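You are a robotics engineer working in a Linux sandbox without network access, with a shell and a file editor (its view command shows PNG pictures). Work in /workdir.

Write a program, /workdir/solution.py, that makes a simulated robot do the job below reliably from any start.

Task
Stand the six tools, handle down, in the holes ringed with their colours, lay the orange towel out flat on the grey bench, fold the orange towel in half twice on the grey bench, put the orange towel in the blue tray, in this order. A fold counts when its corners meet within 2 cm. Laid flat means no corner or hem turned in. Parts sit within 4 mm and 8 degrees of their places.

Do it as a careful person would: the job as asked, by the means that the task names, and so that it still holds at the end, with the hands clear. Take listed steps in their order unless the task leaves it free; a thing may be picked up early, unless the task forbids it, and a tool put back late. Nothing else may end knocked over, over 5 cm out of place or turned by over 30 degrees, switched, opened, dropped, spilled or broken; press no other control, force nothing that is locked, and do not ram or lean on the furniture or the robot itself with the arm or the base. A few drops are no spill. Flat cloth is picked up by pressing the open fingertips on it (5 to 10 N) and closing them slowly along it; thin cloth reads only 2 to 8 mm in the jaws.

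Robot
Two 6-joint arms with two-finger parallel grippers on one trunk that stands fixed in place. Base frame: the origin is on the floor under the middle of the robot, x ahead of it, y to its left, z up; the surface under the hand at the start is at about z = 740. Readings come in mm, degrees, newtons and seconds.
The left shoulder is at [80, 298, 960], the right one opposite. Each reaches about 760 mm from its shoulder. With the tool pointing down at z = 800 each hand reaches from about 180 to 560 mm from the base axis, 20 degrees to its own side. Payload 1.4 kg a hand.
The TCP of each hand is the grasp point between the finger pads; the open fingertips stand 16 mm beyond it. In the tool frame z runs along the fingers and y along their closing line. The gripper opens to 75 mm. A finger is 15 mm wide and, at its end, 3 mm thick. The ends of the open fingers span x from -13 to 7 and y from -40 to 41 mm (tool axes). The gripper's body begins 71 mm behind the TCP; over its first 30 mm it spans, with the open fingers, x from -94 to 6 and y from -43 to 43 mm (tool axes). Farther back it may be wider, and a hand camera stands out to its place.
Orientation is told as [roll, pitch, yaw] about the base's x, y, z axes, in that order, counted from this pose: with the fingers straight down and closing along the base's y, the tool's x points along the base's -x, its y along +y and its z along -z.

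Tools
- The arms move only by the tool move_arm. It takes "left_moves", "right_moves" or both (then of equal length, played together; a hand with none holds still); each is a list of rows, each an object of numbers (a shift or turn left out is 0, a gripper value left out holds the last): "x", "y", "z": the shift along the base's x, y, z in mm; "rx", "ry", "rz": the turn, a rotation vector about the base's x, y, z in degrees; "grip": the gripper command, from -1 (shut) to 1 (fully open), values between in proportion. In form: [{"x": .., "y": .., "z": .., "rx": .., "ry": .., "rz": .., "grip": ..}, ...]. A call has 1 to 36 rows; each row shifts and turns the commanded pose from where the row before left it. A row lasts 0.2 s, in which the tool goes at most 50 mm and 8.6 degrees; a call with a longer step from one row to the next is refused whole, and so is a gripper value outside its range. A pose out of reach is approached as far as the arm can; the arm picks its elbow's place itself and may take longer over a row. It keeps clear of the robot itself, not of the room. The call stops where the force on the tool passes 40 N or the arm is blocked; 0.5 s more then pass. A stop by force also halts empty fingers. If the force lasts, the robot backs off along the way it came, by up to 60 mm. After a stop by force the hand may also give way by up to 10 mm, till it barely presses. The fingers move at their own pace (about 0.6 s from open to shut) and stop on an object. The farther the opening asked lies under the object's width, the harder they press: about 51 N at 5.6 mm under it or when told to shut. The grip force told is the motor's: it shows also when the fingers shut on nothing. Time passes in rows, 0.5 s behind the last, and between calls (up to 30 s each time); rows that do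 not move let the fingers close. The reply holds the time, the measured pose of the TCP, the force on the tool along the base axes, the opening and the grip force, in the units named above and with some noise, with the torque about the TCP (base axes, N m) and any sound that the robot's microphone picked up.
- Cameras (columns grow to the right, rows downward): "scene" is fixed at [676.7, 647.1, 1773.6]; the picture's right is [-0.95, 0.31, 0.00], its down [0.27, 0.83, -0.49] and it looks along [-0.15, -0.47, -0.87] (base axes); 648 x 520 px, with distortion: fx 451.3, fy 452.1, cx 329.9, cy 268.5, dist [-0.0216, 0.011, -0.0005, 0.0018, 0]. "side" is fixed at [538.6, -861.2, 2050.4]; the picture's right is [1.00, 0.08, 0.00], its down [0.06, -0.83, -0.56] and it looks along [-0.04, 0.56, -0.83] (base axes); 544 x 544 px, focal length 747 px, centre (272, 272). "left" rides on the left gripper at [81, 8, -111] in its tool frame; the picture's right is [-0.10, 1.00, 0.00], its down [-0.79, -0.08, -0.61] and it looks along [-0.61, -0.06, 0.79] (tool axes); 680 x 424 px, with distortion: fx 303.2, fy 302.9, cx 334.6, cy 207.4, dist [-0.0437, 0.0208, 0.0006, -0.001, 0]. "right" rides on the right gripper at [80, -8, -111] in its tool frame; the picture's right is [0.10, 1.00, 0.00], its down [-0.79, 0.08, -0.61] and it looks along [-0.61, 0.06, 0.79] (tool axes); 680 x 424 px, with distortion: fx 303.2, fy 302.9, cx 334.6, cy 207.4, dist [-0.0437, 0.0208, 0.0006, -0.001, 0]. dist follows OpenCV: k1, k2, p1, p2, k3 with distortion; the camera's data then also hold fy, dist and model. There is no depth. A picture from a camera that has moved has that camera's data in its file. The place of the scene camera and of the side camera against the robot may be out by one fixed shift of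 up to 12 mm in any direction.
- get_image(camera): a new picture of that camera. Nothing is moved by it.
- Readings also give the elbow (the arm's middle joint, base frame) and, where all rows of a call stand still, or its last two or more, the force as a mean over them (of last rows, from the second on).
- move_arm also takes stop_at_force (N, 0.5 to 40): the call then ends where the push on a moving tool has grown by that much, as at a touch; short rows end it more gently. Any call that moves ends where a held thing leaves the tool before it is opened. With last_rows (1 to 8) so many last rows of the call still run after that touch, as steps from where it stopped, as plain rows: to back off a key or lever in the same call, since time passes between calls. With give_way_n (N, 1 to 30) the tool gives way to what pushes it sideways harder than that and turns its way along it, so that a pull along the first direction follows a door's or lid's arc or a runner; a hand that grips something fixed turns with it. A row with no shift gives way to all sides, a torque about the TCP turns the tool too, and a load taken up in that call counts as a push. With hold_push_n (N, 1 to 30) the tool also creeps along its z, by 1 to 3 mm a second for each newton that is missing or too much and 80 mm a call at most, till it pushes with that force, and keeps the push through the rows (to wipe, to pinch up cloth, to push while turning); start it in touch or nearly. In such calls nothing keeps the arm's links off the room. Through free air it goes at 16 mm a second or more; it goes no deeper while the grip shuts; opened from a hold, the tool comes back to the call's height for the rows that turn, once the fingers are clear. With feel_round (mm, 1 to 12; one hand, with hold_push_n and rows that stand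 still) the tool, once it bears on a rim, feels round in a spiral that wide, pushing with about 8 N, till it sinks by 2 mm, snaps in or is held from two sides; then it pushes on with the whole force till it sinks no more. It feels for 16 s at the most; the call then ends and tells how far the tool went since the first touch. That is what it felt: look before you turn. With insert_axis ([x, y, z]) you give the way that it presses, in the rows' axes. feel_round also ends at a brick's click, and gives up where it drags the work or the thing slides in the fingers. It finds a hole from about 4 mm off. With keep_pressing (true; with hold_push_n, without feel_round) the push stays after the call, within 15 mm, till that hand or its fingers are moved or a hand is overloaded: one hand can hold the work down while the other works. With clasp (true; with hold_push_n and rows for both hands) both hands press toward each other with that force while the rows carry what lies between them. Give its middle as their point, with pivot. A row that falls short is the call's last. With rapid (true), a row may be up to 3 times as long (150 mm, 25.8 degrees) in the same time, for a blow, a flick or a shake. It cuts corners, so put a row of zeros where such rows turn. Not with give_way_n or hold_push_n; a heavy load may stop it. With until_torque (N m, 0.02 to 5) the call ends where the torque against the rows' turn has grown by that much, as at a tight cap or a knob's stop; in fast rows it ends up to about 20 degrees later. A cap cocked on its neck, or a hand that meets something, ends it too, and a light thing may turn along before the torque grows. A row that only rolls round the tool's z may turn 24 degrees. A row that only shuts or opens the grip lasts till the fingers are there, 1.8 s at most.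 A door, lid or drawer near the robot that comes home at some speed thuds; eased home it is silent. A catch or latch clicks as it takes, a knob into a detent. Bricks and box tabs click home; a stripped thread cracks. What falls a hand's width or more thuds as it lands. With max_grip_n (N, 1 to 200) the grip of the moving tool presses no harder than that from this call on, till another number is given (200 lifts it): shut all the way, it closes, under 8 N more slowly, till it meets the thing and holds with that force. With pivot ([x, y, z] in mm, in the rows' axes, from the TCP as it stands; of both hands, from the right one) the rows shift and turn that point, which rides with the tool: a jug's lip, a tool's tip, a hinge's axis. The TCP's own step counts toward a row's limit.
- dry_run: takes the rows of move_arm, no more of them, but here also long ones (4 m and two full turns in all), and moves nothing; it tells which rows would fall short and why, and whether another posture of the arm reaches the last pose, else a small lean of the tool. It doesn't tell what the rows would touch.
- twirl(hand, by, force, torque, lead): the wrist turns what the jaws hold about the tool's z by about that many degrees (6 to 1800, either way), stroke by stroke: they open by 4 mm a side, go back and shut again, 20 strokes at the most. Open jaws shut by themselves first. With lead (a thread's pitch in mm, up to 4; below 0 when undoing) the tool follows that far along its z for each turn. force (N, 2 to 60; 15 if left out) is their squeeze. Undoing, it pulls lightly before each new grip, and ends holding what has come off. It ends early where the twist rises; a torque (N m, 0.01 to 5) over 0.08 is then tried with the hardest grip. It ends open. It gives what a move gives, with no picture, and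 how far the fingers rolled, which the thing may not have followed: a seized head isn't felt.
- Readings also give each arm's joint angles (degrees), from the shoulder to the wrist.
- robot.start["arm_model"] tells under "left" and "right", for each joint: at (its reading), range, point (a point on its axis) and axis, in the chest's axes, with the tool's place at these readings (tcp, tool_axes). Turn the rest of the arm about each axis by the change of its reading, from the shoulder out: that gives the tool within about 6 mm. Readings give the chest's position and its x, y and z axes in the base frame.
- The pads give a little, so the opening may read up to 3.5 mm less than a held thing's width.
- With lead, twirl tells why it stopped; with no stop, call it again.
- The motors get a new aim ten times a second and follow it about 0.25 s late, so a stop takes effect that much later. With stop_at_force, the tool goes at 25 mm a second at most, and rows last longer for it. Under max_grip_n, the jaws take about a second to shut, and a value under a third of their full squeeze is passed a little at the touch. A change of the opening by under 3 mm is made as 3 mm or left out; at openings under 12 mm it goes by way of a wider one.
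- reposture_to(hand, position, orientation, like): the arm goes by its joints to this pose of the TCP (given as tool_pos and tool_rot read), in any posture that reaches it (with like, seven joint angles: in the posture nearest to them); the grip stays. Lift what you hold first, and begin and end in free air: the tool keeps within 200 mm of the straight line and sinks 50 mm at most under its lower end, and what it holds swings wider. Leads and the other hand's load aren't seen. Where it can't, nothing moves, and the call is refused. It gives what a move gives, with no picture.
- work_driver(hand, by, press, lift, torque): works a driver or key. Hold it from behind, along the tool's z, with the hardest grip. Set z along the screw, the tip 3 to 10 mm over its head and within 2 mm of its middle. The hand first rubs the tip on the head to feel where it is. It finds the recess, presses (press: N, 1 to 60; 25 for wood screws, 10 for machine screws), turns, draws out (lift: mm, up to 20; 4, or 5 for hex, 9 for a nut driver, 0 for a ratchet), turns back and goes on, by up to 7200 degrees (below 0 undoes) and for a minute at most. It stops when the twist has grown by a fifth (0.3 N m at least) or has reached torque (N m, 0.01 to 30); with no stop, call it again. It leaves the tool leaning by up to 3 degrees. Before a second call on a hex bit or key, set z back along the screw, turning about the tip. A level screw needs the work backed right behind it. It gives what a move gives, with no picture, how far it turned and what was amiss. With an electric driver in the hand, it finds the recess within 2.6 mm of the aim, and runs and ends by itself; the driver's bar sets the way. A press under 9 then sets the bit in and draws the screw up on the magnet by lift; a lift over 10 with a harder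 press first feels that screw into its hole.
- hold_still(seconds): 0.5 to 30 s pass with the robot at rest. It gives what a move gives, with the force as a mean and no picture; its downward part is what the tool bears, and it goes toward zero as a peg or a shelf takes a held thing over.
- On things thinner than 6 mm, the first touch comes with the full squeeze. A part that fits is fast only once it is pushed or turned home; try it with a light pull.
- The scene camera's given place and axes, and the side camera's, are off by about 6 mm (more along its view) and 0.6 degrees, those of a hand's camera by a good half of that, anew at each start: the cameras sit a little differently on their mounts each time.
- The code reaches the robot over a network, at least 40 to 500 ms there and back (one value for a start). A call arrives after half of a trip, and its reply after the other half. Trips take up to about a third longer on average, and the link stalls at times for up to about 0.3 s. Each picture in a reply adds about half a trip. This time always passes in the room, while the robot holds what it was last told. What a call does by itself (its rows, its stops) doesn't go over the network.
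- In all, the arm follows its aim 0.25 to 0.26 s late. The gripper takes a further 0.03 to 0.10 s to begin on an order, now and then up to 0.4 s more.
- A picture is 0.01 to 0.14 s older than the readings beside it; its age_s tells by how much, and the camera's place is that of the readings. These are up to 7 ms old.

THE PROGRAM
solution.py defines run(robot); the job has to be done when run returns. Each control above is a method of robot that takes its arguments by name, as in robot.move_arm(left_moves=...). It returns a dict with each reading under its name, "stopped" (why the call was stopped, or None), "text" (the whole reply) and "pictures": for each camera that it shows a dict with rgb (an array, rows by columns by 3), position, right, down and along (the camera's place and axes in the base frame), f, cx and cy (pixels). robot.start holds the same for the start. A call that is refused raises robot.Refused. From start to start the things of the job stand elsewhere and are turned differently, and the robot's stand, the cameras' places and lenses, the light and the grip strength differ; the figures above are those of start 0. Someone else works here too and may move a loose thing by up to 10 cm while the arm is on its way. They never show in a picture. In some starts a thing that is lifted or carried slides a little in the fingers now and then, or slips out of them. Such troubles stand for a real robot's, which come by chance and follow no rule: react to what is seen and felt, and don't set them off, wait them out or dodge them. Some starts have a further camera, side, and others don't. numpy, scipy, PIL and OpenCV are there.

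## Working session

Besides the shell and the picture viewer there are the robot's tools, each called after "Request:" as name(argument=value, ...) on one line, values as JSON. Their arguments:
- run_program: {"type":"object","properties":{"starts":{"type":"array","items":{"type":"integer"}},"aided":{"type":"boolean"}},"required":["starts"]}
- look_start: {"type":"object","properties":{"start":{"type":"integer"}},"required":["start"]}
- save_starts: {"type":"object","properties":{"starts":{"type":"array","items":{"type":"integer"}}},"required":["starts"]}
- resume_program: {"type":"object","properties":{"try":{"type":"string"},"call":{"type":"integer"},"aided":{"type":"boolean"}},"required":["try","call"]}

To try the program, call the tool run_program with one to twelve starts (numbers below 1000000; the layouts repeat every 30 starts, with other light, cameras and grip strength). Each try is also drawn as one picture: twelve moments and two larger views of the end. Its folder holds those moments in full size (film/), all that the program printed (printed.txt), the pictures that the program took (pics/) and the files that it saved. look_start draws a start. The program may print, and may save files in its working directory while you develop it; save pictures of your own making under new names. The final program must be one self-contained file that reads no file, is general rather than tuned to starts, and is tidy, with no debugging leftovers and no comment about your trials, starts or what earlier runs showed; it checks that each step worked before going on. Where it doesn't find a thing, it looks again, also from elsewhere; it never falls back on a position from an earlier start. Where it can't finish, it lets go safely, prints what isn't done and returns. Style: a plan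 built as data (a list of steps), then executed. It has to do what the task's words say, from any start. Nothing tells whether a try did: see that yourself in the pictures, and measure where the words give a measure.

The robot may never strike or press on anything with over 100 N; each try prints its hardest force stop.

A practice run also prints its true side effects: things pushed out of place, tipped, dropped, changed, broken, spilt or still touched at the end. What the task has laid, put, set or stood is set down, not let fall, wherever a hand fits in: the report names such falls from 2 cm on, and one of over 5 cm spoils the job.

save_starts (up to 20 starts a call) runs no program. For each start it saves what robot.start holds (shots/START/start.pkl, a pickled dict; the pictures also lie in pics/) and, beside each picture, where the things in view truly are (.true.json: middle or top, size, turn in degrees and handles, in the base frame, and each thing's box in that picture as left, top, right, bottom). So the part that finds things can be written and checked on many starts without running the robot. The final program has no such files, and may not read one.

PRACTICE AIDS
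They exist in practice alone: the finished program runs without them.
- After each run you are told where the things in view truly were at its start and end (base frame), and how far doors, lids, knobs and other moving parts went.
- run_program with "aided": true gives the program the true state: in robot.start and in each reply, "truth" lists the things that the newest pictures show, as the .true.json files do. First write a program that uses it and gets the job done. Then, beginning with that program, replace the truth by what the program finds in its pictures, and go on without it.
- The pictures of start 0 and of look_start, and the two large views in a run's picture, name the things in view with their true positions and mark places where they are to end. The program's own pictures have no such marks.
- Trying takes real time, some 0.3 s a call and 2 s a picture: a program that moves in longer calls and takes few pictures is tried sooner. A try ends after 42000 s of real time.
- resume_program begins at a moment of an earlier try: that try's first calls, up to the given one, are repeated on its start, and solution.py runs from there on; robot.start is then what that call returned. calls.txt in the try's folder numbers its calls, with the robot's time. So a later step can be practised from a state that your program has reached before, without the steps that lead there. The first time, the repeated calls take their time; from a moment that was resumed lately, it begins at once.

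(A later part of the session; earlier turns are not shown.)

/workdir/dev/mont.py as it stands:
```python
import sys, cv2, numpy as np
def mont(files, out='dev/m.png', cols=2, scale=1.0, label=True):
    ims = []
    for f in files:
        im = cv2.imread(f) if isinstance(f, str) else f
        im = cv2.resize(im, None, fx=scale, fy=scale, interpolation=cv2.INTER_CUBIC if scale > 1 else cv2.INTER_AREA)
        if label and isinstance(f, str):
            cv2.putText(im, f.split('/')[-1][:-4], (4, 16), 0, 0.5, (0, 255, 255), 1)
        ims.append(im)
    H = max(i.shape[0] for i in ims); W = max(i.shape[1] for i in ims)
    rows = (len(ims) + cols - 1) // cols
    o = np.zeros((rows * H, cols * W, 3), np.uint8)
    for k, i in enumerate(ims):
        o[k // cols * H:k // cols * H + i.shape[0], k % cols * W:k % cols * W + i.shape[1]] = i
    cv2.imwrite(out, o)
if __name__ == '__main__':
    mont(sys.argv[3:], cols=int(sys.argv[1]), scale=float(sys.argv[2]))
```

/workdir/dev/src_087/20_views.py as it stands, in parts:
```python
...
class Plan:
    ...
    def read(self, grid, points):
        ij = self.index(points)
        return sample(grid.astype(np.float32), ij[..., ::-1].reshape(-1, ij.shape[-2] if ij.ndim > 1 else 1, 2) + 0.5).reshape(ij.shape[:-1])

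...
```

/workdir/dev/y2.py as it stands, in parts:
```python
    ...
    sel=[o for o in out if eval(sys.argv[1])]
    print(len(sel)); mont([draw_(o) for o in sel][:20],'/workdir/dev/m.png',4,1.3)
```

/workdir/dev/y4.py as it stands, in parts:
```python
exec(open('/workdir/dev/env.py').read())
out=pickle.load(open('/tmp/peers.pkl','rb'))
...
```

```bash
cd /workdir; python3 dev/v.py 088 275 279 281 | cut -c1-220
```

```text
275: tray |0.28 R2:15/f0.13/w3.6 trail419 L0:17/f0.05/w4.4 S470>459 flaps flaps L3:27/f0.14/w3.1 A2(30,74 w263 z3 83%) |0.83 L0:8/f0.07/w3.4 R1:45/f0.15/w4.2 T3(421,352 w293 z3 93%) |0.95 L0:8/f0.15/w3.9 R1:27/f0.80/w6.0
    |0.2 R1:78/f0.19/w4.4 trail178 L1:80/f0.26/w3.9 S285>274 S380>313 trail294 R3:11/f0.09/w4.4 S380>371 S470>442 flaps flaps L2:16/f0.11/w3.1 REPLY {'stopped': 'stopped in row 23 (left hand): the held thing left the t !
    |0.2 R2:54/f0.29/w3.4 trail254 L0:16/f0.11/w4.2 S380>372 S470>416 flaps R1:12/f0.14/w3.6 A2(49,49 w297 z11 76%) |0.77 L3:7/f0.09/w4.4 R2:11/f0.16/w3.6 T3(415,416 w295 z3 99%) |1.0 <DONE #372 t777 1.0 751.0 [294. 511.
    pinch/w3.9,4.2 <DONE #401 t830 0.52 762.0 [294. 275.  14.  19. 306. 288.]>
    pinch/w4.7,2.6 <DONE #440 t912 0.51 760.0 [293. 280.   0.  13. 293. 280.]>
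    pinch/w12.7,4.7 <DONE #470 t962 0.27 779.0 [15.  3.  3. 15. 18.  5.]>
    pinch/w3.1 pinch/w3.1 pinch/w2.6 pinch/w0.5 pinch/w3.1 pinch/w8.8 <NOT #566 t1154 0.25 786.0 [44. 16.  8. 31. 39.  9.]>
279: tray |0.3 R2:12/f0.20/w3.5 trail347 L0:41/f0.80/w3.4 REPLY {'stopped': 'stopped in row 6 (left hand): the held thing left the to !the towel is not in the left hand!
    |0.25 R2:38/f0.80/w4.2 trail256 L0:38/f0.09/w0.0 !missed!
    L0:41/f0.24/w3.7 S285>278 S380>317 trail202 R0:103/f0.09/w4.3 S285>269 S380>285 trail204 L2:113/f0.22/w5.1 S285>269 S380>288 trail200 R0:118/f0.12/w4.8 S285>248 !the towel does not hang out!
    |0.19 R3:51/f0.29/w5.0 trail190 L1:42/f0.11/w4.2 S285>259 trail248 R0:8/f0.04/w2.1 S285>263 trail372 L2:5/f0.06/w4.5 S470>460 flaps R3:8/f0.17/w4.5 A2(58,57 w297 z7 75%) |0.75 L1:4/f0.07/w5.0 R0:9/f0.19/w3.4 T3(418,4
    pinch/w5.0,5.4 <DONE #404 t931 0.53 766.0 [278. 269.  24.  22. 303. 293.]>
    pinch/w4.6,1.4 !the towel is not in the right hand! <DONE #442 t1019 0.51 759.0 [281. 274.  22.   7. 302. 295.]>
    pinch/w11.7,9.0 <DONE #469 t1073 0.26 776.0 [ 8. 11.  8.  7.  0.  7.]>
    pinch/w2.9 pinch/w4.2 pinch/w3.0 pinch/w2.6
281: tray |0.28 R2:29/f0.22/w3.5 trail405 L0:17/f0.08/w3.5 S470>458 flaps L3:6/f0.11/w4.3 A2(59,59 w280 z10 71%) |0.71 L0:11/f0.07/w3.5 R1:22/f0.08/w3.9 T3(411,330 w294 z8 90%) |0.92 L0:10/f0.06/w3.5 R1:19/f0.17/w4.3 T3(
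    pinch/w6.6,4.3 <DONE #290 t637 0.53 760.0 [294. 272.  20.  22. 300. 278.]>
    pinch/w2.7 pinch/w3.1 pinch/w3.5 pinch/w4.3,3.9 <DONE #372 t818 0.51 761.0 [291. 281.   6.  12. 297. 287.]>
    pinch/w9.4,5.1 <DONE #401 t874 0.27 779.0 [17. 13.  8. 30. 25.  5.]>
    pinch/w2.7 pinch/w3.1 pinch/w2.7 pinch/w2.3 pinch/w12.9 <DONE #508 t1106 0.26 777.0 [ 9. 12.  5. 20. 11.  9.]>
```

```bash
cd /workdir; grep -n 'TROUBLE\|REPLY\|UNFLAT\|workplace' runs/088_start275/log.txt | cut -c1-250 | head -24; cat > dev/y5.py <<'EOF'
exec(open('/workdir/dev/env.py').read())
ims=[]
for f in sorted(glob.glob('/workdir/runs/%s/pics/*_scene.png'%sys.argv[1]))[int(sys.argv[2]):int(sys.argv[3])]:
    im=cv2.imread(f)[120:420,130:530].copy(); cv2.putText(im,os.path.basename(f),(2,12),0,.4,(255,255,255)); ims.append(im)
mont(ims,'/workdir/dev/m.png',4,1.0)
EOF
python3 dev/y5.py 088_start275 1 17
```

```text
21:  59.1 #32 workplace [245.  -56.5] 120.46 -194.09 moved [0. 0. 0.] ([373.0, -318.0, 755.0], -95.0)
28:  82.4 #47 workplace [245.  -56.5] 120.46 -194.09 moved [ 23.7 -60.2   4.3] ([399.0, -378.0, 755.0], -90.0)
30:  82.4 #47 UNFLAT open 0.28 top 806.0 pairs [128. 241.  99. 131. 173. 240.] by height [[0, 0, 743], [67, -109, 745], [193, -145, 747], [76, 64, 806]] tray ([399.0, -378.0, 755.0], -90.0)
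85: 220.9 #113 workplace [245.  -56.5] 120.46 -194.09 moved [ 24.1 -60.6   4.2] ([399.0, -378.0, 755.0], -90.0)
87: 220.9 #113 UNFLAT open 0.83 top 758.0 pairs [264. 400. 276. 230. 345. 289.] by height [[0, 0, 743], [44, -260, 743], [271, -294, 749], [276, -5, 749]] tray ([399.0, -378.0, 755.0], -90.0)
115: 278.4 #141 workplace [245.  -56.5] 120.46 -194.09 moved [ 24.4 -60.4   4.2] ([399.0, -378.0, 755.0], -90.0)
117: 278.4 #141 UNFLAT open 0.95 top 769.0 pairs [271. 481. 407. 342. 453. 293.] by height [[0, 0, 743], [333, -76, 743], [402, 209, 743], [0, 271, 757]] tray ([399.0, -378.0, 755.0], -90.0)
143: 334.9 #166 workplace [245.  -56.5] 120.46 -194.09 moved [ 24.4 -60.1   4.3] ([399.0, -378.0, 755.0], -90.0)
145: 334.9 #166 UNFLAT open 0.74 top 775.0 pairs [262. 356. 218. 183. 316. 281.] by height [[0, 0, 746], [222, -225, 749], [215, 37, 763], [47, -277, 775]] tray ([399.0, -378.0, 755.0], -90.0)
158: 360.0 #176 TROUBLE the right hand cannot get at the towel | [[535,59,761],[549,-204,750],[373,-255,766],[365,-4,791]] 0.71 
164: 384.1 #186 workplace [245.  -56.5] 120.46 -194.09 moved [ 24.  -60.4   4.3] ([399.0, -378.0, 755.0], -90.0)
166: 384.1 #186 UNFLAT open 0.2 top 807.0 pairs [ 48. 135. 117. 182. 159.  45.] by height [[0, 0, 748], [48, -2, 750], [-128, 43, 757], [-93, 71, 776]] tray ([399.0, -378.0, 755.0], -90.0)
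233: 563.2 #264   REPLY {'stopped': 'stopped in row 23 (left hand): the held thing left the tool; the commanded pose is now the measured one'}
234: 563.2 #264 TROUBLE the towel is not in the left hand | [[577,-142,745],[529,-65,743],[444,-187,810],[517,-193,1063]] 0.13 
240: 583.0 #273 workplace [245.  -56.5] 120.46 -194.09 moved [ 24.4 -59.7   4.5] ([399.0, -378.0, 755.0], -90.0)
242: 583.0 #273 UNFLAT open 0.2 top 811.0 pairs [146. 127.  54. 166. 122.  79.] by height [[0, 0, 743], [-100, 107, 743], [-113, -58, 743], [-54, -6, 783]] tray ([399.0, -378.0, 755.0], -90.0)
291: 698.0 #329 workplace [245.  -56.5] 120.46 -194.09 moved [ 24.3 -60.4   4.3] ([399.0, -378.0, 755.0], -90.0)
293: 698.0 #329 UNFLAT open 0.77 top 770.0 pairs [291. 431. 296. 301. 407. 297.] by height [[0, 0, 743], [0, 297, 751], [296, 313, 757], [300, 22, 761]] tray ([399.0, -378.0, 755.0], -90.0)
319: 755.8 #356 workplace [245.  -56.5] 120.46 -194.09 moved [ 24.1 -60.6   4.3] ([399.0, -378.0, 755.0], -90.0)
321: 755.8 #356 UNFLAT open 1.0 top 751.0 pairs [295. 508. 411. 407. 497. 289.] by height [[0, 0, 743], [1, -295, 743], [-411, -17, 743], [-406, -306, 744]] tray ([399.0, -378.0, 755.0], -90.0)
331: 772.5 #367 workplace [245.  -56.5] 120.46 -194.09 moved [ 24.5 -59.5   4.5] ([399.0, -378.0, 755.0], -90.0)
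```

View /workdir/dev/m.png

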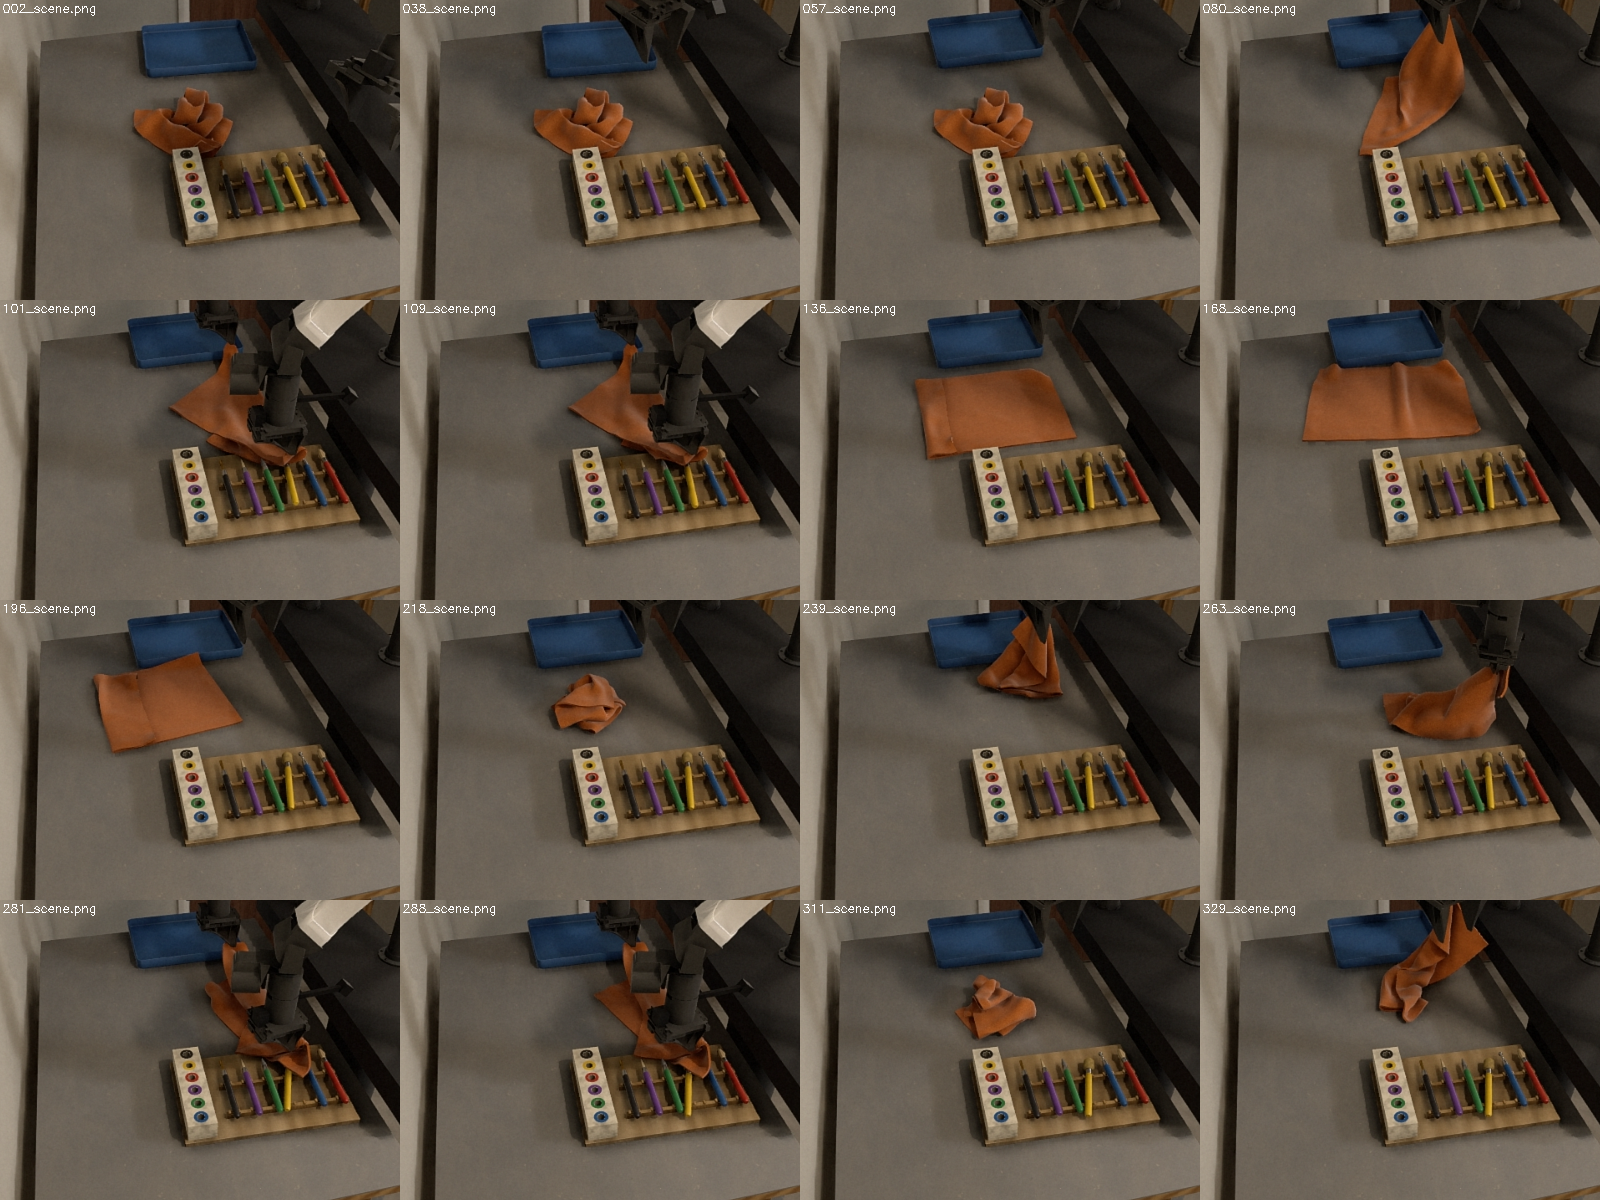

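```bash
cd /workdir; ls; ls dev/src; wc -l dev/src/*; cat dev/build.sh; cat dev/full.py; uptime
```

```text
dev
pics
runs
shots
solution.py
start0
10_geometry.py
20_views.py
30_board.py
40_arms.py
50_survey.py
60_tools.py
65_reach.py
68_finding.py
70_cloth.py
72_tray.py
74_flatten.py
76_fold.py
90_plan.py
   157 dev/src/10_geometry.py
   120 dev/src/20_views.py
   206 dev/src/30_board.py
   270 dev/src/40_arms.py
   309 dev/src/50_survey.py
   393 dev/src/60_tools.py
   121 dev/src/65_reach.py
   261 dev/src/68_finding.py
   171 dev/src/70_cloth.py
   103 dev/src/72_tray.py
   267 dev/src/74_flatten.py
   329 dev/src/76_fold.py
    89 dev/src/90_plan.py
  2796 total
#!/bin/bash
# usage: build.sh main.py
cd /workdir; cat dev/src/[0-9]*.py dev/devlib.py "$1" > solution.py && python3 -c "
import ast;ast.parse(open('/workdir/solution.py').read())" && date
MAIN_VAR = dict()
TIME_LIMIT = 2700.0
PATIENCE = (1000, 2200, 2700), (19.0, CORNERS_MEET, 60)
 11:13:11 up 1 day, 11:49,  0 users,  load average: 0.24, 0.26, 0.17
```

```bash
cd /workdir/dev; cat src/76_fold.py; cat src/90_plan.py
```

```text
# ---------------------------------------------------------------- folding the towel
# A state of the towel: its height at the near, right, far and left side, the bounds of its length (along x) and width,
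# how far a corner may be missing, the area that creases may cover, and the corners at which folded corners have to meet.

State = namedtuple('State', 'heights least most lack creases meeting')
SPREAD = State((LAYER,) * 4, (345, 270), (430, 315), 20, np.inf, ())
FLAT = State((LAYER,) * 4, (398, 285), (430, 312), 14, 400, ())
HALVED = State((16, 12, 12, 12), (188, 275), (225, 328), 24, np.inf, (2, 3))
DOUBLED = State(HALVED.heights, (170, 265), (250, 345), 40, np.inf, ())
TURNED = State((12, 12, 12, 16), (275, 188), (328, 225), 24, np.inf, (1, 2))
QUARTERED = State((24, 22, 22, 26), (132, 178), (172, 230), 34, np.inf, (2,))
CORNERS_MEET = 20.0
# The gap that is taken, against the time: narrow while there is time to fold anew, and at last any.
PATIENCE = (1000, 4200, 4800), (19.0, CORNERS_MEET, 60)
HEM_BULGE = {2: 2.8, 4: 1.5}  # how much wider the gap looks between so many layers
PEER_DISTANCE = 178.0

HEM_INSET = 21.0
HOVER = 60.0  # the height from which a hand looks at its corner
# A fold: the state before it; how far the hands lean and roll for the pinch, how deep and hard they take the hem and how far they go along with it;
# how high they draw the hem, the length that is laid over, how far they roll to lay it down and how far they may part;
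# and where each hand ends, ahead and to the left of the place on the far hem that matches its grip.
Fold = namedtuple('Fold', 'state lean opening depth force follow lift radius roll stretch ends release')
# The first fold lays its upper layer a little to the left, which the thickness of the second takes back.
FIRST_FOLD = Fold(FLAT, 8.0, 54.0, 42.0, 4.0, 0.0, 250.0, 168.0, 0.0, 25.0, {'left': (-38, 16, 0), 'right': (-47, 11, 0)}, ((12, 3), (56, -2), (62, 80)))
SECOND_FOLD = Fold(TURNED, 21.0, 62.0, 53.0, 8.0, 28.0, 116.0, 111.0, 15.0, 8.0, {'left': (-39, 1, 0), 'right': (-41, -1, 0)}, ((22, 0), (26, 14), (62, 14), (66, 80)))
OWN_CORNERS = {'left': (0, 3), 'right': (1, 2)}  # the near and the far one


def peer(scene, arm, target, direction, yaw):
    """A close view of a target along a direction, with the hand's heading as near to yaw as it can be."""
    other, options = scene.rig.other(arm), []
    for swerve in range(-180, 180, 15):
        R = swing_onto(-UP, direction) @ hand_axes(yaw + swerve, -17)
        options.append((0.5 * abs(swerve), (target - PEER_DISTANCE * direction - R @ arm.mount()[0], R)))
    cost, pose = cheapest(scene, arm, options, FULL_OPENING, rest_pose(other))
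    LOG('   peer', arm.name, target, direction, yaw, cost, yaw_of(pose[1]), arm.slack(pose), scene.room(arm, pose, FULL_OPENING))
    if cost > 150:
        return None
    travel(scene, {arm: pose, other: rest_pose(other)}, {arm: FULL_OPENING}, rest=4)
    return look(scene, arm.name, (target[:2] - 90, target[:2] + 90))


def around_corner(view, corner, z):
    """A fine plan of a corner's surroundings, and the cells in which the view shows the towel at this level."""
    plan = Plan(corner[:2] - 75, corner[:2] + 75, 0.5)
    cloth = (plan.lay(view, view.towel.astype(np.float32), z) > 0.5) & (length(plan.xy - corner[:2]) < 75)
    if cloth.sum() < 2000:
        raise Failure('its corner is not in view')
    return plan, cloth


def outmost(plan, mask, outward):
    out = plan.xy[mask] @ along(outward)[:2]
    return plan.xy[mask][out > out.max() - 1].mean(0)


def layer_corners(view, corner, outward, top):
    """Seen from above, the corner of the uppermost layer, which ends where the shading steps, and the ends of what stands out under it."""
    plan, stack = around_corner(view, corner, top)
    shading = plan.lay(view, np.log(view.rgb[..., :2].astype(np.float32).sum(2) + 10), top)
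    fine, coarse = (np.dstack(np.gradient(cv2.GaussianBlur(shading, (0, 0), s), plan.cell)) for s in (1.6, 5.6))
    steps = length(fine - coarse)
    even = steps < max(3.5 * np.median(steps[stack]), 0.008)
    upper = largest_patch(cv2.morphologyEx((stack & even).astype(np.uint8), cv2.MORPH_OPEN, disc(12)) > 0)
    return [outmost(plan, upper, outward) + 5.3 * along(outward)[:2]] + [outmost(plan, stack, outward + swerve) for swerve in (-28, 0, 28)]


def corner_gap(scene, arm, corner, outward, floor, layers):
    """How far the corners that lie stacked at one corner of the towel are apart; the lowest of four is looked for from the side."""
    top = floor + LAYER * layers + 1
    above = peer(scene, arm, at_height(corner, top), -UP, outward + 180)
    if above is None:
        return np.inf
    points = layer_corners(above, corner, outward, top)
    beside = layers > 2 and peer(scene, arm, at_height(points[2], (floor + top) / 2), unit(along(outward + 135) - 0.6 * UP), outward + 135)
    DUMP('peer', ([above, beside or None], corner, outward, floor, top, (), np.array(STACK())))
    if beside:
        points.append(outmost(*around_corner(beside, points[2], floor - 2), outward - 22))
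    LOG('  PEER', _STATE['n'], arm.name, floor, layers, cdist(points, points).max(), ((np.array(points[1:]) - points[0]) @ rz(outward + 45)[:2, :2]).round().tolist(), STACK())
    if beside and length(points[4] - points[2]) < 3.5:
        return np.inf  # an upper layer hangs down before it
    if beside and floor == BENCH:
        scene.overshoot = np.clip(5 + (points[0] - points[4]) @ along(outward + 45)[:2], -14, 14)
    return cdist(points, points).max() - HEM_BULGE[layers]


def will_do(scene, where, gap):
    """Notes the gap between the corners, and tells whether to go on with it."""
    scene.gaps[where] = gap
    return min(gap, 59) < np.interp(scene.rig.time, *PATIENCE)


def lies_as(state, scene, views):
    """Whether the towel lies as a full, smooth rectangle of this state's size; notes its corners."""
    footprint = towel_footprint(views, BENCH + np.mean(state.heights) / 2)
    box = footprint.box()
    if box is None:
        return False
    scene.towel, seen, share = fit_towel(views, box, state.heights, 0.08)
    sizes = sizes_of(scene.towel).reshape(2, 2)[:, ::-1]
    lack, creased = footprint.lack_at(scene.towel), footprint.creased_within(scene.towel, 0)
    LOG('  slab', scene.towel.astype(int).tolist(), sizes.ravel().round(), share, 'lack', lack, 'creased', creased, CORNERS())
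    return (sizes > state.least).all() and (sizes < state.most).all() and share > 0.68 and lack.max() < state.lack and creased < state.creases


def lies_folded(state, scene, views):
    """Whether the towel lies in this state, with its corners meeting."""
    if not lies_as(state, scene, views) or floor_under(scene, at_height(scene.towel.mean(0), BENCH)):
        return False
    gaps = [corner_gap(scene, scene.rig.left if k in OWN_CORNERS['left'] else scene.rig.right, scene.towel[k], frame_yaw(scene.towel) + 135 + 90 * k,
                       BENCH, 4 // len(state.meeting)) for k in state.meeting]
    LOG('  GAPS', np.array(gaps), STACK())
    return will_do(scene, 'in the first fold' if state is HALVED else 'in the second fold', max(gaps))


def sight_corner(view, state, corners, k):
    """One of the towel's corners, refitted to the rims close by it."""
    uv = rim_of(view, view.towel, view.tray)
    close = length(view.on_level(uv, BENCH + LAYER)[:, :2] - corners[k]) < 80
    fitted, seen, share = fit_slab([(view, uv[close])], corners, state.heights, 1.0)
    LOG('  corner', view.name, k, fitted[k], fitted[k] - corners[k], seen, share)
    return at_height(fitted[k] if min(seen[k], seen[k - 1]) > 20 else corners[k], BENCH)


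def sight_towel(scene, arm, state, k):
    """One of the towel's corners and the heading of its sides, as the hand above that corner sees them."""
    view = look(scene, arm.name)
    DUMP('hover', [view])
    corners, seen, share = fit_towel([view], scene.towel, state.heights, 0.15)
    LOG('  sight', arm.name, (corners - scene.towel).round().tolist(), seen, share)
    if share < 0.55 or min(seen[k], seen[k - 1]) < 30 or length(corners - scene.towel).min() > 22:
        raise Failure('the towel has moved')
    return sight_corner(view, state, corners, k), frame_yaw(corners)


def check_grips(scene, grips, opening):
    for arm, pose in grips.items():
        if arm.slack(pose) < 0 or scene.room(arm, pose, opening) < 3:
            raise Failure('the %s hand cannot get at the towel' % arm.name)


def hem_axes(fold, arm, ahead, roll=0.0):
    return turn(roll * along(ahead + 90)) @ hand_axes(ahead - 90 * arm.side, fold.lean)


def take_hem(scene, fold):
    """Pinches the near hem by its corners; returns the heading across it, and how far from its side of the towel each hand has it."""
    arms, ahead = scene.rig.arms.values(), heading(scene.towel[1] - scene.towel[0]) + 90

    def grips_at(corners):
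        grips = {arm: tips_at(corner + rz(ahead) @ [fold.depth - fold.opening / 2, -arm.side * HEM_INSET, 0], hem_axes(fold, arm, ahead, -3)) for arm, corner in corners.items()}
        check_grips(scene, grips, fold.opening)
        return grips

    grips = grips_at({arm: at_height(scene.towel[OWN_CORNERS[arm.name][0]], BENCH) for arm in arms})
    travel(scene, {arm: raised(grip, HOVER) for arm, grip in grips.items()}, dict.fromkeys(arms, fold.opening), rest=4)
    corners = {arm: sight_towel(scene, arm, fold.state, OWN_CORNERS[arm.name][0])[0] for arm in arms}
    if fold.state is FLAT: ORDER()
    pinch(scene.rig, {arm: (pose, shifted(pose, fold.follow * along(ahead))) for arm, pose in grips_at(corners).items()}, fold.opening, fold.force)
    check_holding(arms)
    LOG('  held', *[x for arm in arms for x in ((tips_of(arm.pose) - corners[arm]) @ rz(ahead), arm.width)], STACK())
    return ahead, {arm: (tips_of(arm.pose) - corners[arm]) @ along(ahead + 90) for arm in arms}


def sight_hem(scene, fold, arm, middle, ahead):
    """The last strip of what lies on the bench ahead of the hands, as this hand sees it; None if its hem does not lie clean."""
    view = look(scene, arm.name)
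    DUMP('apex', [view])
    footprint, width = towel_footprint([view]), sizes_of(scene.towel)[2]
    forth, across = ((footprint.cells - middle[:2]) @ rz(ahead)[:2, :2]).T
    if (abs(across) < width / 2).sum() < 500:
        return None
    strip = rectangle(middle + (np.percentile(forth[abs(across) < width / 2], 99) - 45) * along(ahead), ahead, (45, width / 2))
    corners, seen, share = fit_towel([view], strip, fold.state.heights, 0.12)
    lack = footprint.lack_at(corners[2:])
    LOG('  apex', arm.name, arm.width, corners[2:].round().tolist(), (corners - strip)[2:].round().tolist(), seen, share, 'lack', lack, CORNERS())
    return corners if seen[2] > 60 and lack.max() < 6 + fold.state.lack else None


def fold_over(scene, fold):
    """Lifts the near hem, which draws the far one into reach, and lays it onto that one, each hand by the sight of its own corner."""
    rig, arms = scene.rig, scene.rig.arms.values()
    ahead, insets = take_hem(scene, fold)
    scene.trim, scene.overshoot, scene.open_side, scene.turns = scene.trim - 0.4 * scene.overshoot, 0.0, -45, 0
    LOG('  trim', scene.trim)
    trim = np.clip(scene.trim, -10, 10) * (fold is SECOND_FOLD)
    held = {arm: at_height(tips_of(arm.pose), BENCH) for arm in arms}
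    middle, gap = sum(held.values()) / 2, length(held[rig.left] - held[rig.right])

    def carry_hem(points, way, speed):
        carry_cloth(scene, {arm: [(point + s * along(ahead) + z * UP, hem_axes(fold, arm, ahead, roll)) for s, z, roll in way] for arm, point in points.items()}, speed, rest=4)

    def ends_for(corners):
        ends = {arm: corner + rz(ahead) @ np.add(fold.ends[arm.name], (trim, insets[arm], 0)) for arm, corner in corners.items()}
        ends[rig.left] -= max(length(ends[rig.left] - ends[rig.right]) - gap - fold.stretch, 0) * along(ahead + 90)
        return ends

    back = np.clip(scene.workplace[0] + 12 - middle[0], -70, 10)
    carry_hem({arm: point + 3 * arm.side * along(ahead + 90) for arm, point in held.items()}, [(0, 60, 0), (back, fold.lift, 0), (back, fold.radius, 0)], 110)
    strips = [strip for arm in arms for strip in [sight_hem(scene, fold, arm, middle, ahead)] if strip is not None]
    if not strips:
        raise Failure('the far hem does not lie clean')
    strip = np.mean(strips, 0)
    ahead = heading(strip[3] - strip[2]) - 90
    carry_hem(ends_for({arm: at_height(strip[OWN_CORNERS[arm.name][1]], BENCH) for arm in arms}), [(-0.84 * fold.radius, 1.02 * fold.radius, 0), (-45, HOVER, fold.roll)], 90)
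    views = [look(scene, arm.name) for arm in arms]
    DUMP('near', views)
    ends = ends_for({arm: sight_corner(view, fold.state, strip, OWN_CORNERS[arm.name][1]) for arm, view in zip(arms, views)})
    carry_hem(ends, [(0, 10 + fold.state.heights[2], fold.roll)], 60)
    LOG('  before', *[x for arm in ends for x in (tips_of(arm.pose) - ends[arm], arm.width)], STACK())
    rig.settle({arm: tips_at(end + (10 + fold.state.heights[2]) * UP, arm.pose[1]) for arm, end in ends.items()}, 2.0, 16 * UP, (1, 1, 0.3), tries=3)
    LOG('  down', *[x for arm in ends for x in (ends[arm][:2], (tips_of(arm.pose) - ends[arm]), arm.width)], 'gap', gap, length(ends[rig.left] - ends[rig.right]), STACK())
    let_go(scene, dict.fromkeys(arms, [s * along(ahead) + z * UP for s, z in fold.release]), 50)


def lies_halved(scene, views):
    return lies_as(TURNED, scene, views) or lies_folded(HALVED, scene, views)


def turning_left(scene):
    """The turn and the shift that bring the halved towel lengthwise onto the workplace."""
    corners, sizes = scene.towel, sizes_of(scene.towel)
    angle = wrap(-frame_yaw(corners) + 90 * (sizes[0] > sizes[1]) + 45, 180) - 45
    return angle, scene.workplace + [TOWEL_WIDTH / 2 + 12, 0] - corners.mean(0)


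def lies_turned(scene, views):
    if not lies_as(TURNED, scene, views):
        return False
    angle, shift = turning_left(scene)
    return abs(angle) < 10 and -30 < shift[0] < 20 and abs(shift[1]) < 30


def turn_towel(scene):
    """Slides the halved towel round by two fingertips until it lies lengthwise."""
    angle, shift = turning_left(scene)
    middle, radius = at_height(scene.towel.mean(0), BENCH + 2 * LAYER), 120.0
    start, angle = 33 - angle, 1.05 * angle
    LOG('  TURN', angle, shift, start, STACK())
    scene.turns += 1
    slide(scene, {arm: [(middle + s * at_height(shift, 0) + arm.side * (radius + s * abs(angle) / 30) * along(start + s * angle), hand_axes(start + s * angle - 85))
                        for s in np.linspace(0, 1, 2 + int(abs(angle) / 18))] for arm in scene.rig.arms.values()}, 1.5 * scene.turns)


# ---------------------------------------------------------------- putting the towel in the tray
# The folded towel is carried by the corner at which its own four corners lie, so that these cannot part.

Hold = namedtuple('Hold', 'across opening depth follow side run')
HANG_HEIGHT = 272.0
HOLD = Hold(90.0, 64.0, 56.0, 27.0, 30.0, 20.0)
# The way by which it is laid down: the distance from where the hand ends, the height, and the hand's roll.
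LANDING = (190, HANG_HEIGHT, 12), (180, 200, 12), (120, 150, 12), (50, 80, 15), (10, 35, 20), (0, 14, 20)


def packet_axes(inward, lean, roll):
    """The right hand's axes across the folded towel's corner, rolled so that the outer finger stands lower."""
    return turn(-roll * along(inward + 90)) @ hand_axes(inward - 90, lean)


def packet_grip(scene, corner, inward):
    """The least lean with which the right hand reaches the folded towel's corner, and its poses as it begins to close and as it ends."""
    arm, point = scene.rig.right, corner + rz(inward) @ [HOLD.depth - HOLD.opening / 2, HOLD.side, 0]
    for lean in (6, 12, 18, 24, 30):
        grip = (tips_at(point + HOLD.opening / 2 * np.sin(np.radians(14)) * UP, packet_axes(inward, lean, 14)),
                tips_at(point + HOLD.follow * along(inward), packet_axes(inward, lean, 30)))
        if min(map(arm.slack, grip)) > 6:
            break
    check_grips(scene, {arm: raised(grip[0], 4)}, HOLD.opening)
    return lean, grip


def take_packet(scene):
    """Pinches the folded towel by its open corner, with the outer finger on the bench, and lifts it until it hangs; returns the hand's lean."""
    rig, arm = scene.rig, scene.rig.right
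    _, grip = packet_grip(scene, at_height(scene.towel[2], BENCH), frame_yaw(scene.towel) + HOLD.across)
    travel(scene, {arm: raised(grip[0], 80), rig.left: rest_pose(rig.left)}, {arm: HOLD.opening}, rest=4)
    corner, yaw = sight_towel(scene, arm, QUARTERED, 2)
    inward = yaw + HOLD.across
    lean, grip = packet_grip(scene, corner, inward)
    pinch(rig, {arm: grip}, HOLD.opening, 9.0)
    check_holding([arm])
    tips = tips_of(arm.pose)
    LOG('  HELD', arm.width, lean, (tips - corner) @ rz(inward), ((STACK() - tips) @ rz(inward)).round().tolist())
    carry_cloth(scene, {arm: [(tips + s * along(inward + HOLD.run) + z * UP, packet_axes(inward, lean, 12)) for s, z in ((10, 60), (60, 150), (110, HANG_HEIGHT))]}, speed=100, rest=2)
    LOG('  HUNG', arm.width, ((STACK() - tips_of(arm.pose)) @ rz(inward)).round().tolist())
    return lean


def lay_packet(scene, frame, lean, way, rest):
    """Takes the hanging towel along a part of the way by which it comes to lie lengthwise about the origin of a frame."""
    grip = np.array([-94, -75, TRAY_FLOOR]) + rz(HOLD.across - 90) @ [HOLD.depth - HOLD.opening / 2 + HOLD.follow - 6, HOLD.side, 0]
    arm, end, inward = scene.rig.right, frame[0] + frame[1] @ grip, heading(frame[1][:, 0]) + HOLD.across - 90
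    carry_cloth(scene, {arm: [(end + s * along(inward + HOLD.run) + z * UP, packet_axes(inward, lean, roll)) for s, z, roll in way]}, speed=100, rest=rest)
    LOG('  IN', arm.width, (tips_of(arm.pose) - end) @ rz(inward), ((STACK() - end) @ rz(inward)).round().tolist())
    return inward


def put_in_tray(scene):
    """Lays the folded towel into the tray, which is looked at anew while the towel hangs over it."""
    rig = scene.rig
    lean = take_packet(scene)
    lay_packet(scene, scene.tray.pose, lean, LANDING[:1], 4)
    views = [look(scene, name) for name in ['right', *rig.fixed]]
    DUMP('lifted', views)
    fit_tray(scene, views)
    scene.tray_touched, scene.open_side = True, scene.tray.yaw - 135
    inward = lay_packet(scene, scene.tray.pose, lean, LANDING, 2)
    let_go(scene, {rig.right: [s * along(inward) + z * UP for s, z in ((-10, 10), (-50, 22), (-56, 90))]}, 50)


def lies_in_tray(scene, views):
    """Whether the towel lies within the tray's walls and has kept its shape, as seen from above."""
    find_tray(scene, views[1:3])
    look_at(scene.rig, scene.rig.right, scene.tray.pose[0], 400)
    views = [look(scene, 'right')]
    DUMP('intray', views)
    fit_tray(scene, views)
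    footprint = towel_footprint(views, BENCH + 22)
    box = footprint.box()
    if box is None:
        return False
    beyond, sizes = np.percentile(outside_sides(scene.tray.corners, footprint.cells).max(1), 99.5), np.sort(sizes_of(box)[:2])
    LOG('  in tray', footprint.area, sizes, footprint.area / sizes.prod(), beyond, scene.tray.to_local(at_height(box.mean(0), BENCH)), frame_yaw(box) - scene.tray.yaw, scene.tray.pose[0], scene.tray.yaw, CORNERS())
    if beyond > 2 or (sizes < QUARTERED.least).any() or (sizes > np.add(QUARTERED.most, 12)).any() or footprint.area < 0.78 * sizes.prod():
        return False
    return will_do(scene, 'in the tray', corner_gap(scene, scene.rig.right, box[1], frame_yaw(box) - 135, BENCH + TRAY_FLOOR, 4))


# ---------------------------------------------------------------- the plan
# A step's check, if it has one, tells from fresh views of the bench whether its result holds.

Step = namedtuple('Step', 'name action check tries')


def build_plan(scene):
    """First the tools that lie next to the stand, while it leaves the wrist room, and each half from the middle outward; then the towel."""
    colours = sorted(COLOURS, key=lambda colour: (3, 4, 5, 2, 1, 0).index(scene.board.notches[colour]))
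    return [Step('stand the %s tool in its hole' % colour, partial(stand_tool, colour=colour), None, 1) for colour in colours] + [
        Step('lay the towel flat', lay_flat, lies_flat, 16),
        Step('fold the towel in half', partial(fold_over, fold=FIRST_FOLD), lies_halved, 16),
        Step('turn the towel lengthwise', turn_towel, lies_turned, 32),
        Step('fold the towel in half again', partial(fold_over, fold=SECOND_FOLD), partial(lies_folded, QUARTERED), 14),
        Step('put the towel in the tray', put_in_tray, lies_in_tray, 9),
        Step('put the tray back', return_tray, None, 2),
        Step('see that all tools stand', check_tools, None, 2)]


def attempt(name, action, *arguments):
    """The result of an action, True if it has none, or False if it fails."""
    try:
        result = action(*arguments)
    except TROUBLES as trouble:
        print('Could not %s: %s.' % (name, trouble))
        LOG('TROUBLE', trouble, CORNERS(), '' if isinstance(trouble, Failure) else traceback.format_exc())
        return False
    return True if result is None else result


def inspect(scene):
    """Frees both hands and returns fresh views of the bench."""
    put_down(scene)
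    views = overview(scene, scene.rig.arms.values())
    DUMP('after', views)
    if fit_tray(scene, views[1:3]):
        scene.book_tray()
    return views


def execute(scene, plan):
    """Works through the plan, going back as far as a failed step has undone earlier ones; returns the steps left undone."""
    used, k, missed = dict.fromkeys(plan, 0), 0, 0
    while k < len(plan) and used[plan[k]] < plan[k].tries:
        step = plan[k]
        used[step] += 1
        LOG('STEP', step.name)
        worked = attempt(step.name, step.action, scene)
        if not step.check:
            k += worked
            CHECKPOINT(step.name, scene)
            continue
        views = attempt('look at the bench', inspect, scene)
        if not views:
            withdraw(scene.rig)
            views = attempt('look at the bench', inspect, scene)
        if not views:
            break
        if worked and attempt('check the towel', step.check, scene, views):
            LOG('DONE', step.name, REPORT(), STACK())
            CHECKPOINT(step.name, scene)
            k, missed = k + 1, 0
        else:
            LOG('NOT DONE', step.name, REPORT(), STACK())
            CHECKPOINT('not ' + step.name, scene)
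            if scene.rig.time > TIME_LIMIT:
                break
            missed += 1
            while plan[k - 1].check and not (missed < 4 and attempt('check the towel', plan[k - 1].check, scene, views)):
                k -= 1
    return plan[k:]


def run(robot):
    robot = Spy(robot); VAR.update(MAIN_VAR)
    scene = Scene(robot)
    if attempt('find the tools', survey, scene):
        CHECKPOINT('surveyed', scene)
        undone = [step.name for step in execute(scene, build_plan(scene))]
        if undone and scene.tray:
            attempt('put the tray back', return_tray, scene)
        undone = undone or ['make the corners meet ' + where for where, gap in scene.gaps.items() if gap > CORNERS_MEET]
    else:
        undone = ['the whole job']
    attempt('take the hands clear', withdraw, scene.rig)
    LOG('LEFT', undone, REPORT())
    print('Not done: %s.' % '; '.join(undone) if undone else 'All done.')
```

```bash
cd /workdir/dev; cat t16.py
```

```text
MAIN_VAR = {}
TIME_LIMIT = 1300.0
PATIENCE = (0, 1), (70, 70)
WAYS = {'skim': [(0, 0)], 'low': [(-3, 22), (0, 0)], 'mid': [(-10, 25), (-45, 45), (0, 0)]}
RELS = {'iron': ((12, 2), (45, -3), (50, 60)), 'up': ((3, 6), (10, 60))}
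def relay(scene, corners, layers, shifts, kind, rel, ahead):
    rig = scene.rig
    LOG('RELAY', layers, len(corners), kind, rel, ahead, *[s[:2] for s in shifts.values()], STACK())
    tips = peel(scene, corners, layers)
    LOG('RPINCH', *[x for arm, t in tips.items() for x in (t.point[:2], tips_of(arm.pose), arm.width)], STACK())
    check_holding(tips)
    height = LAYER * layers + 10
    ends = {arm: tip.point + 25 * along(tip.inward) + shifts[arm] + height * UP for arm, tip in tips.items()}
    carry_cloth(scene, {arm: [(at_height(tips_of(arm.pose), end[2]), arm.pose[1])] + [(end + s * along(ahead) + z * UP, arm.pose[1]) for s, z in WAYS[kind]] for arm, end in ends.items()}, 60, rest=3)
    rig.settle({arm: tips_at(end, arm.pose[1]) for arm, end in ends.items()}, 2.0, 16 * UP, (1, 1, 0.3), tries=3)
    LOG('RDOWN', *[x for arm in ends for x in (tips_of(arm.pose) - ends[arm], arm.width, arm.force)], STACK())
    let_go(scene, {arm: [-s * along(tip.inward) + z * UP for s, z in RELS[rel]] for arm, tip in tips.items()}, 50)
    rig.look('right')
    LOG('RDONE', STACK())
def run(robot):
    robot = Spy(robot)
    scene = Scene(robot); rig = scene.rig
    survey(scene)
    r = np.random.default_rng(int(abs(robot.start['left_tool_pos'][0] * 10 + robot.start['right_tool_pos'][1] * 1000)))
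    plan = [s._replace(tries=3) for s in build_plan(scene)[6:11]]
    def do(steps):
        left = execute(scene, [Step('', lambda s: None, None, 1)] + steps)
        LOG('LEFT', [s.name for s in left])
        return not left
    while _STATE['t'] < 800:
        if not do(plan[:2]): continue
        for n in range(4 if _STATE['t'] < 750 else 1):
            ahead = frame_yaw(scene.towel); S = np.array(STACK()); R = rz(ahead)
            hands, kind = [(2, 'low'), (2, 'mid'), (1, 'low'), (1, 'skim')][int(r.integers(4))]
            b = [10, 19, 8, 14][n]
            targets = {rig.left: at_height(S[0] + R @ [0, b - 5, 0] - S[1], 0), rig.right: at_height(S[2] + R @ [0, b, 0] - S[3], 0)}
            arms = [rig.right] if hands == 1 else [rig.left, rig.right]
            if not attempt('relay', relay, scene, {a: (S[1 if a is rig.left else 3][:2], ahead + 45 * a.side) for a in arms}, 2, {a: targets[a] for a in arms}, kind, str(r.choice(list(RELS))), ahead):
                put_down(scene)
        views = attempt('look', inspect, scene)
        if not views or not attempt('check', lies_halved, scene, views): continue
        if not do(plan[2:4]): continue
        for n in range(4):
            ahead = frame_yaw(scene.towel); S = np.array(STACK())
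            shift = float(r.choice([6, 16, 28])) * along(ahead)
            if not attempt('relay', relay, scene, {rig.right: (S[2][:2], ahead - 45)}, 4, {rig.right: shift}, str(r.choice(['skim', 'low', 'mid'])), str(r.choice(list(RELS))), ahead):
                put_down(scene)
            S = np.array(STACK())
            attempt('gap', corner_gap, scene, rig.right, S[:, :2].mean(0), ahead - 45, BENCH, 4)
        views = attempt('look', inspect, scene)
        if views and attempt('check', lies_as, QUARTERED, scene, views) and _STATE['t'] < 1200:
            do([plan[4]._replace(tries=1)])
        break
    withdraw(rig)
```

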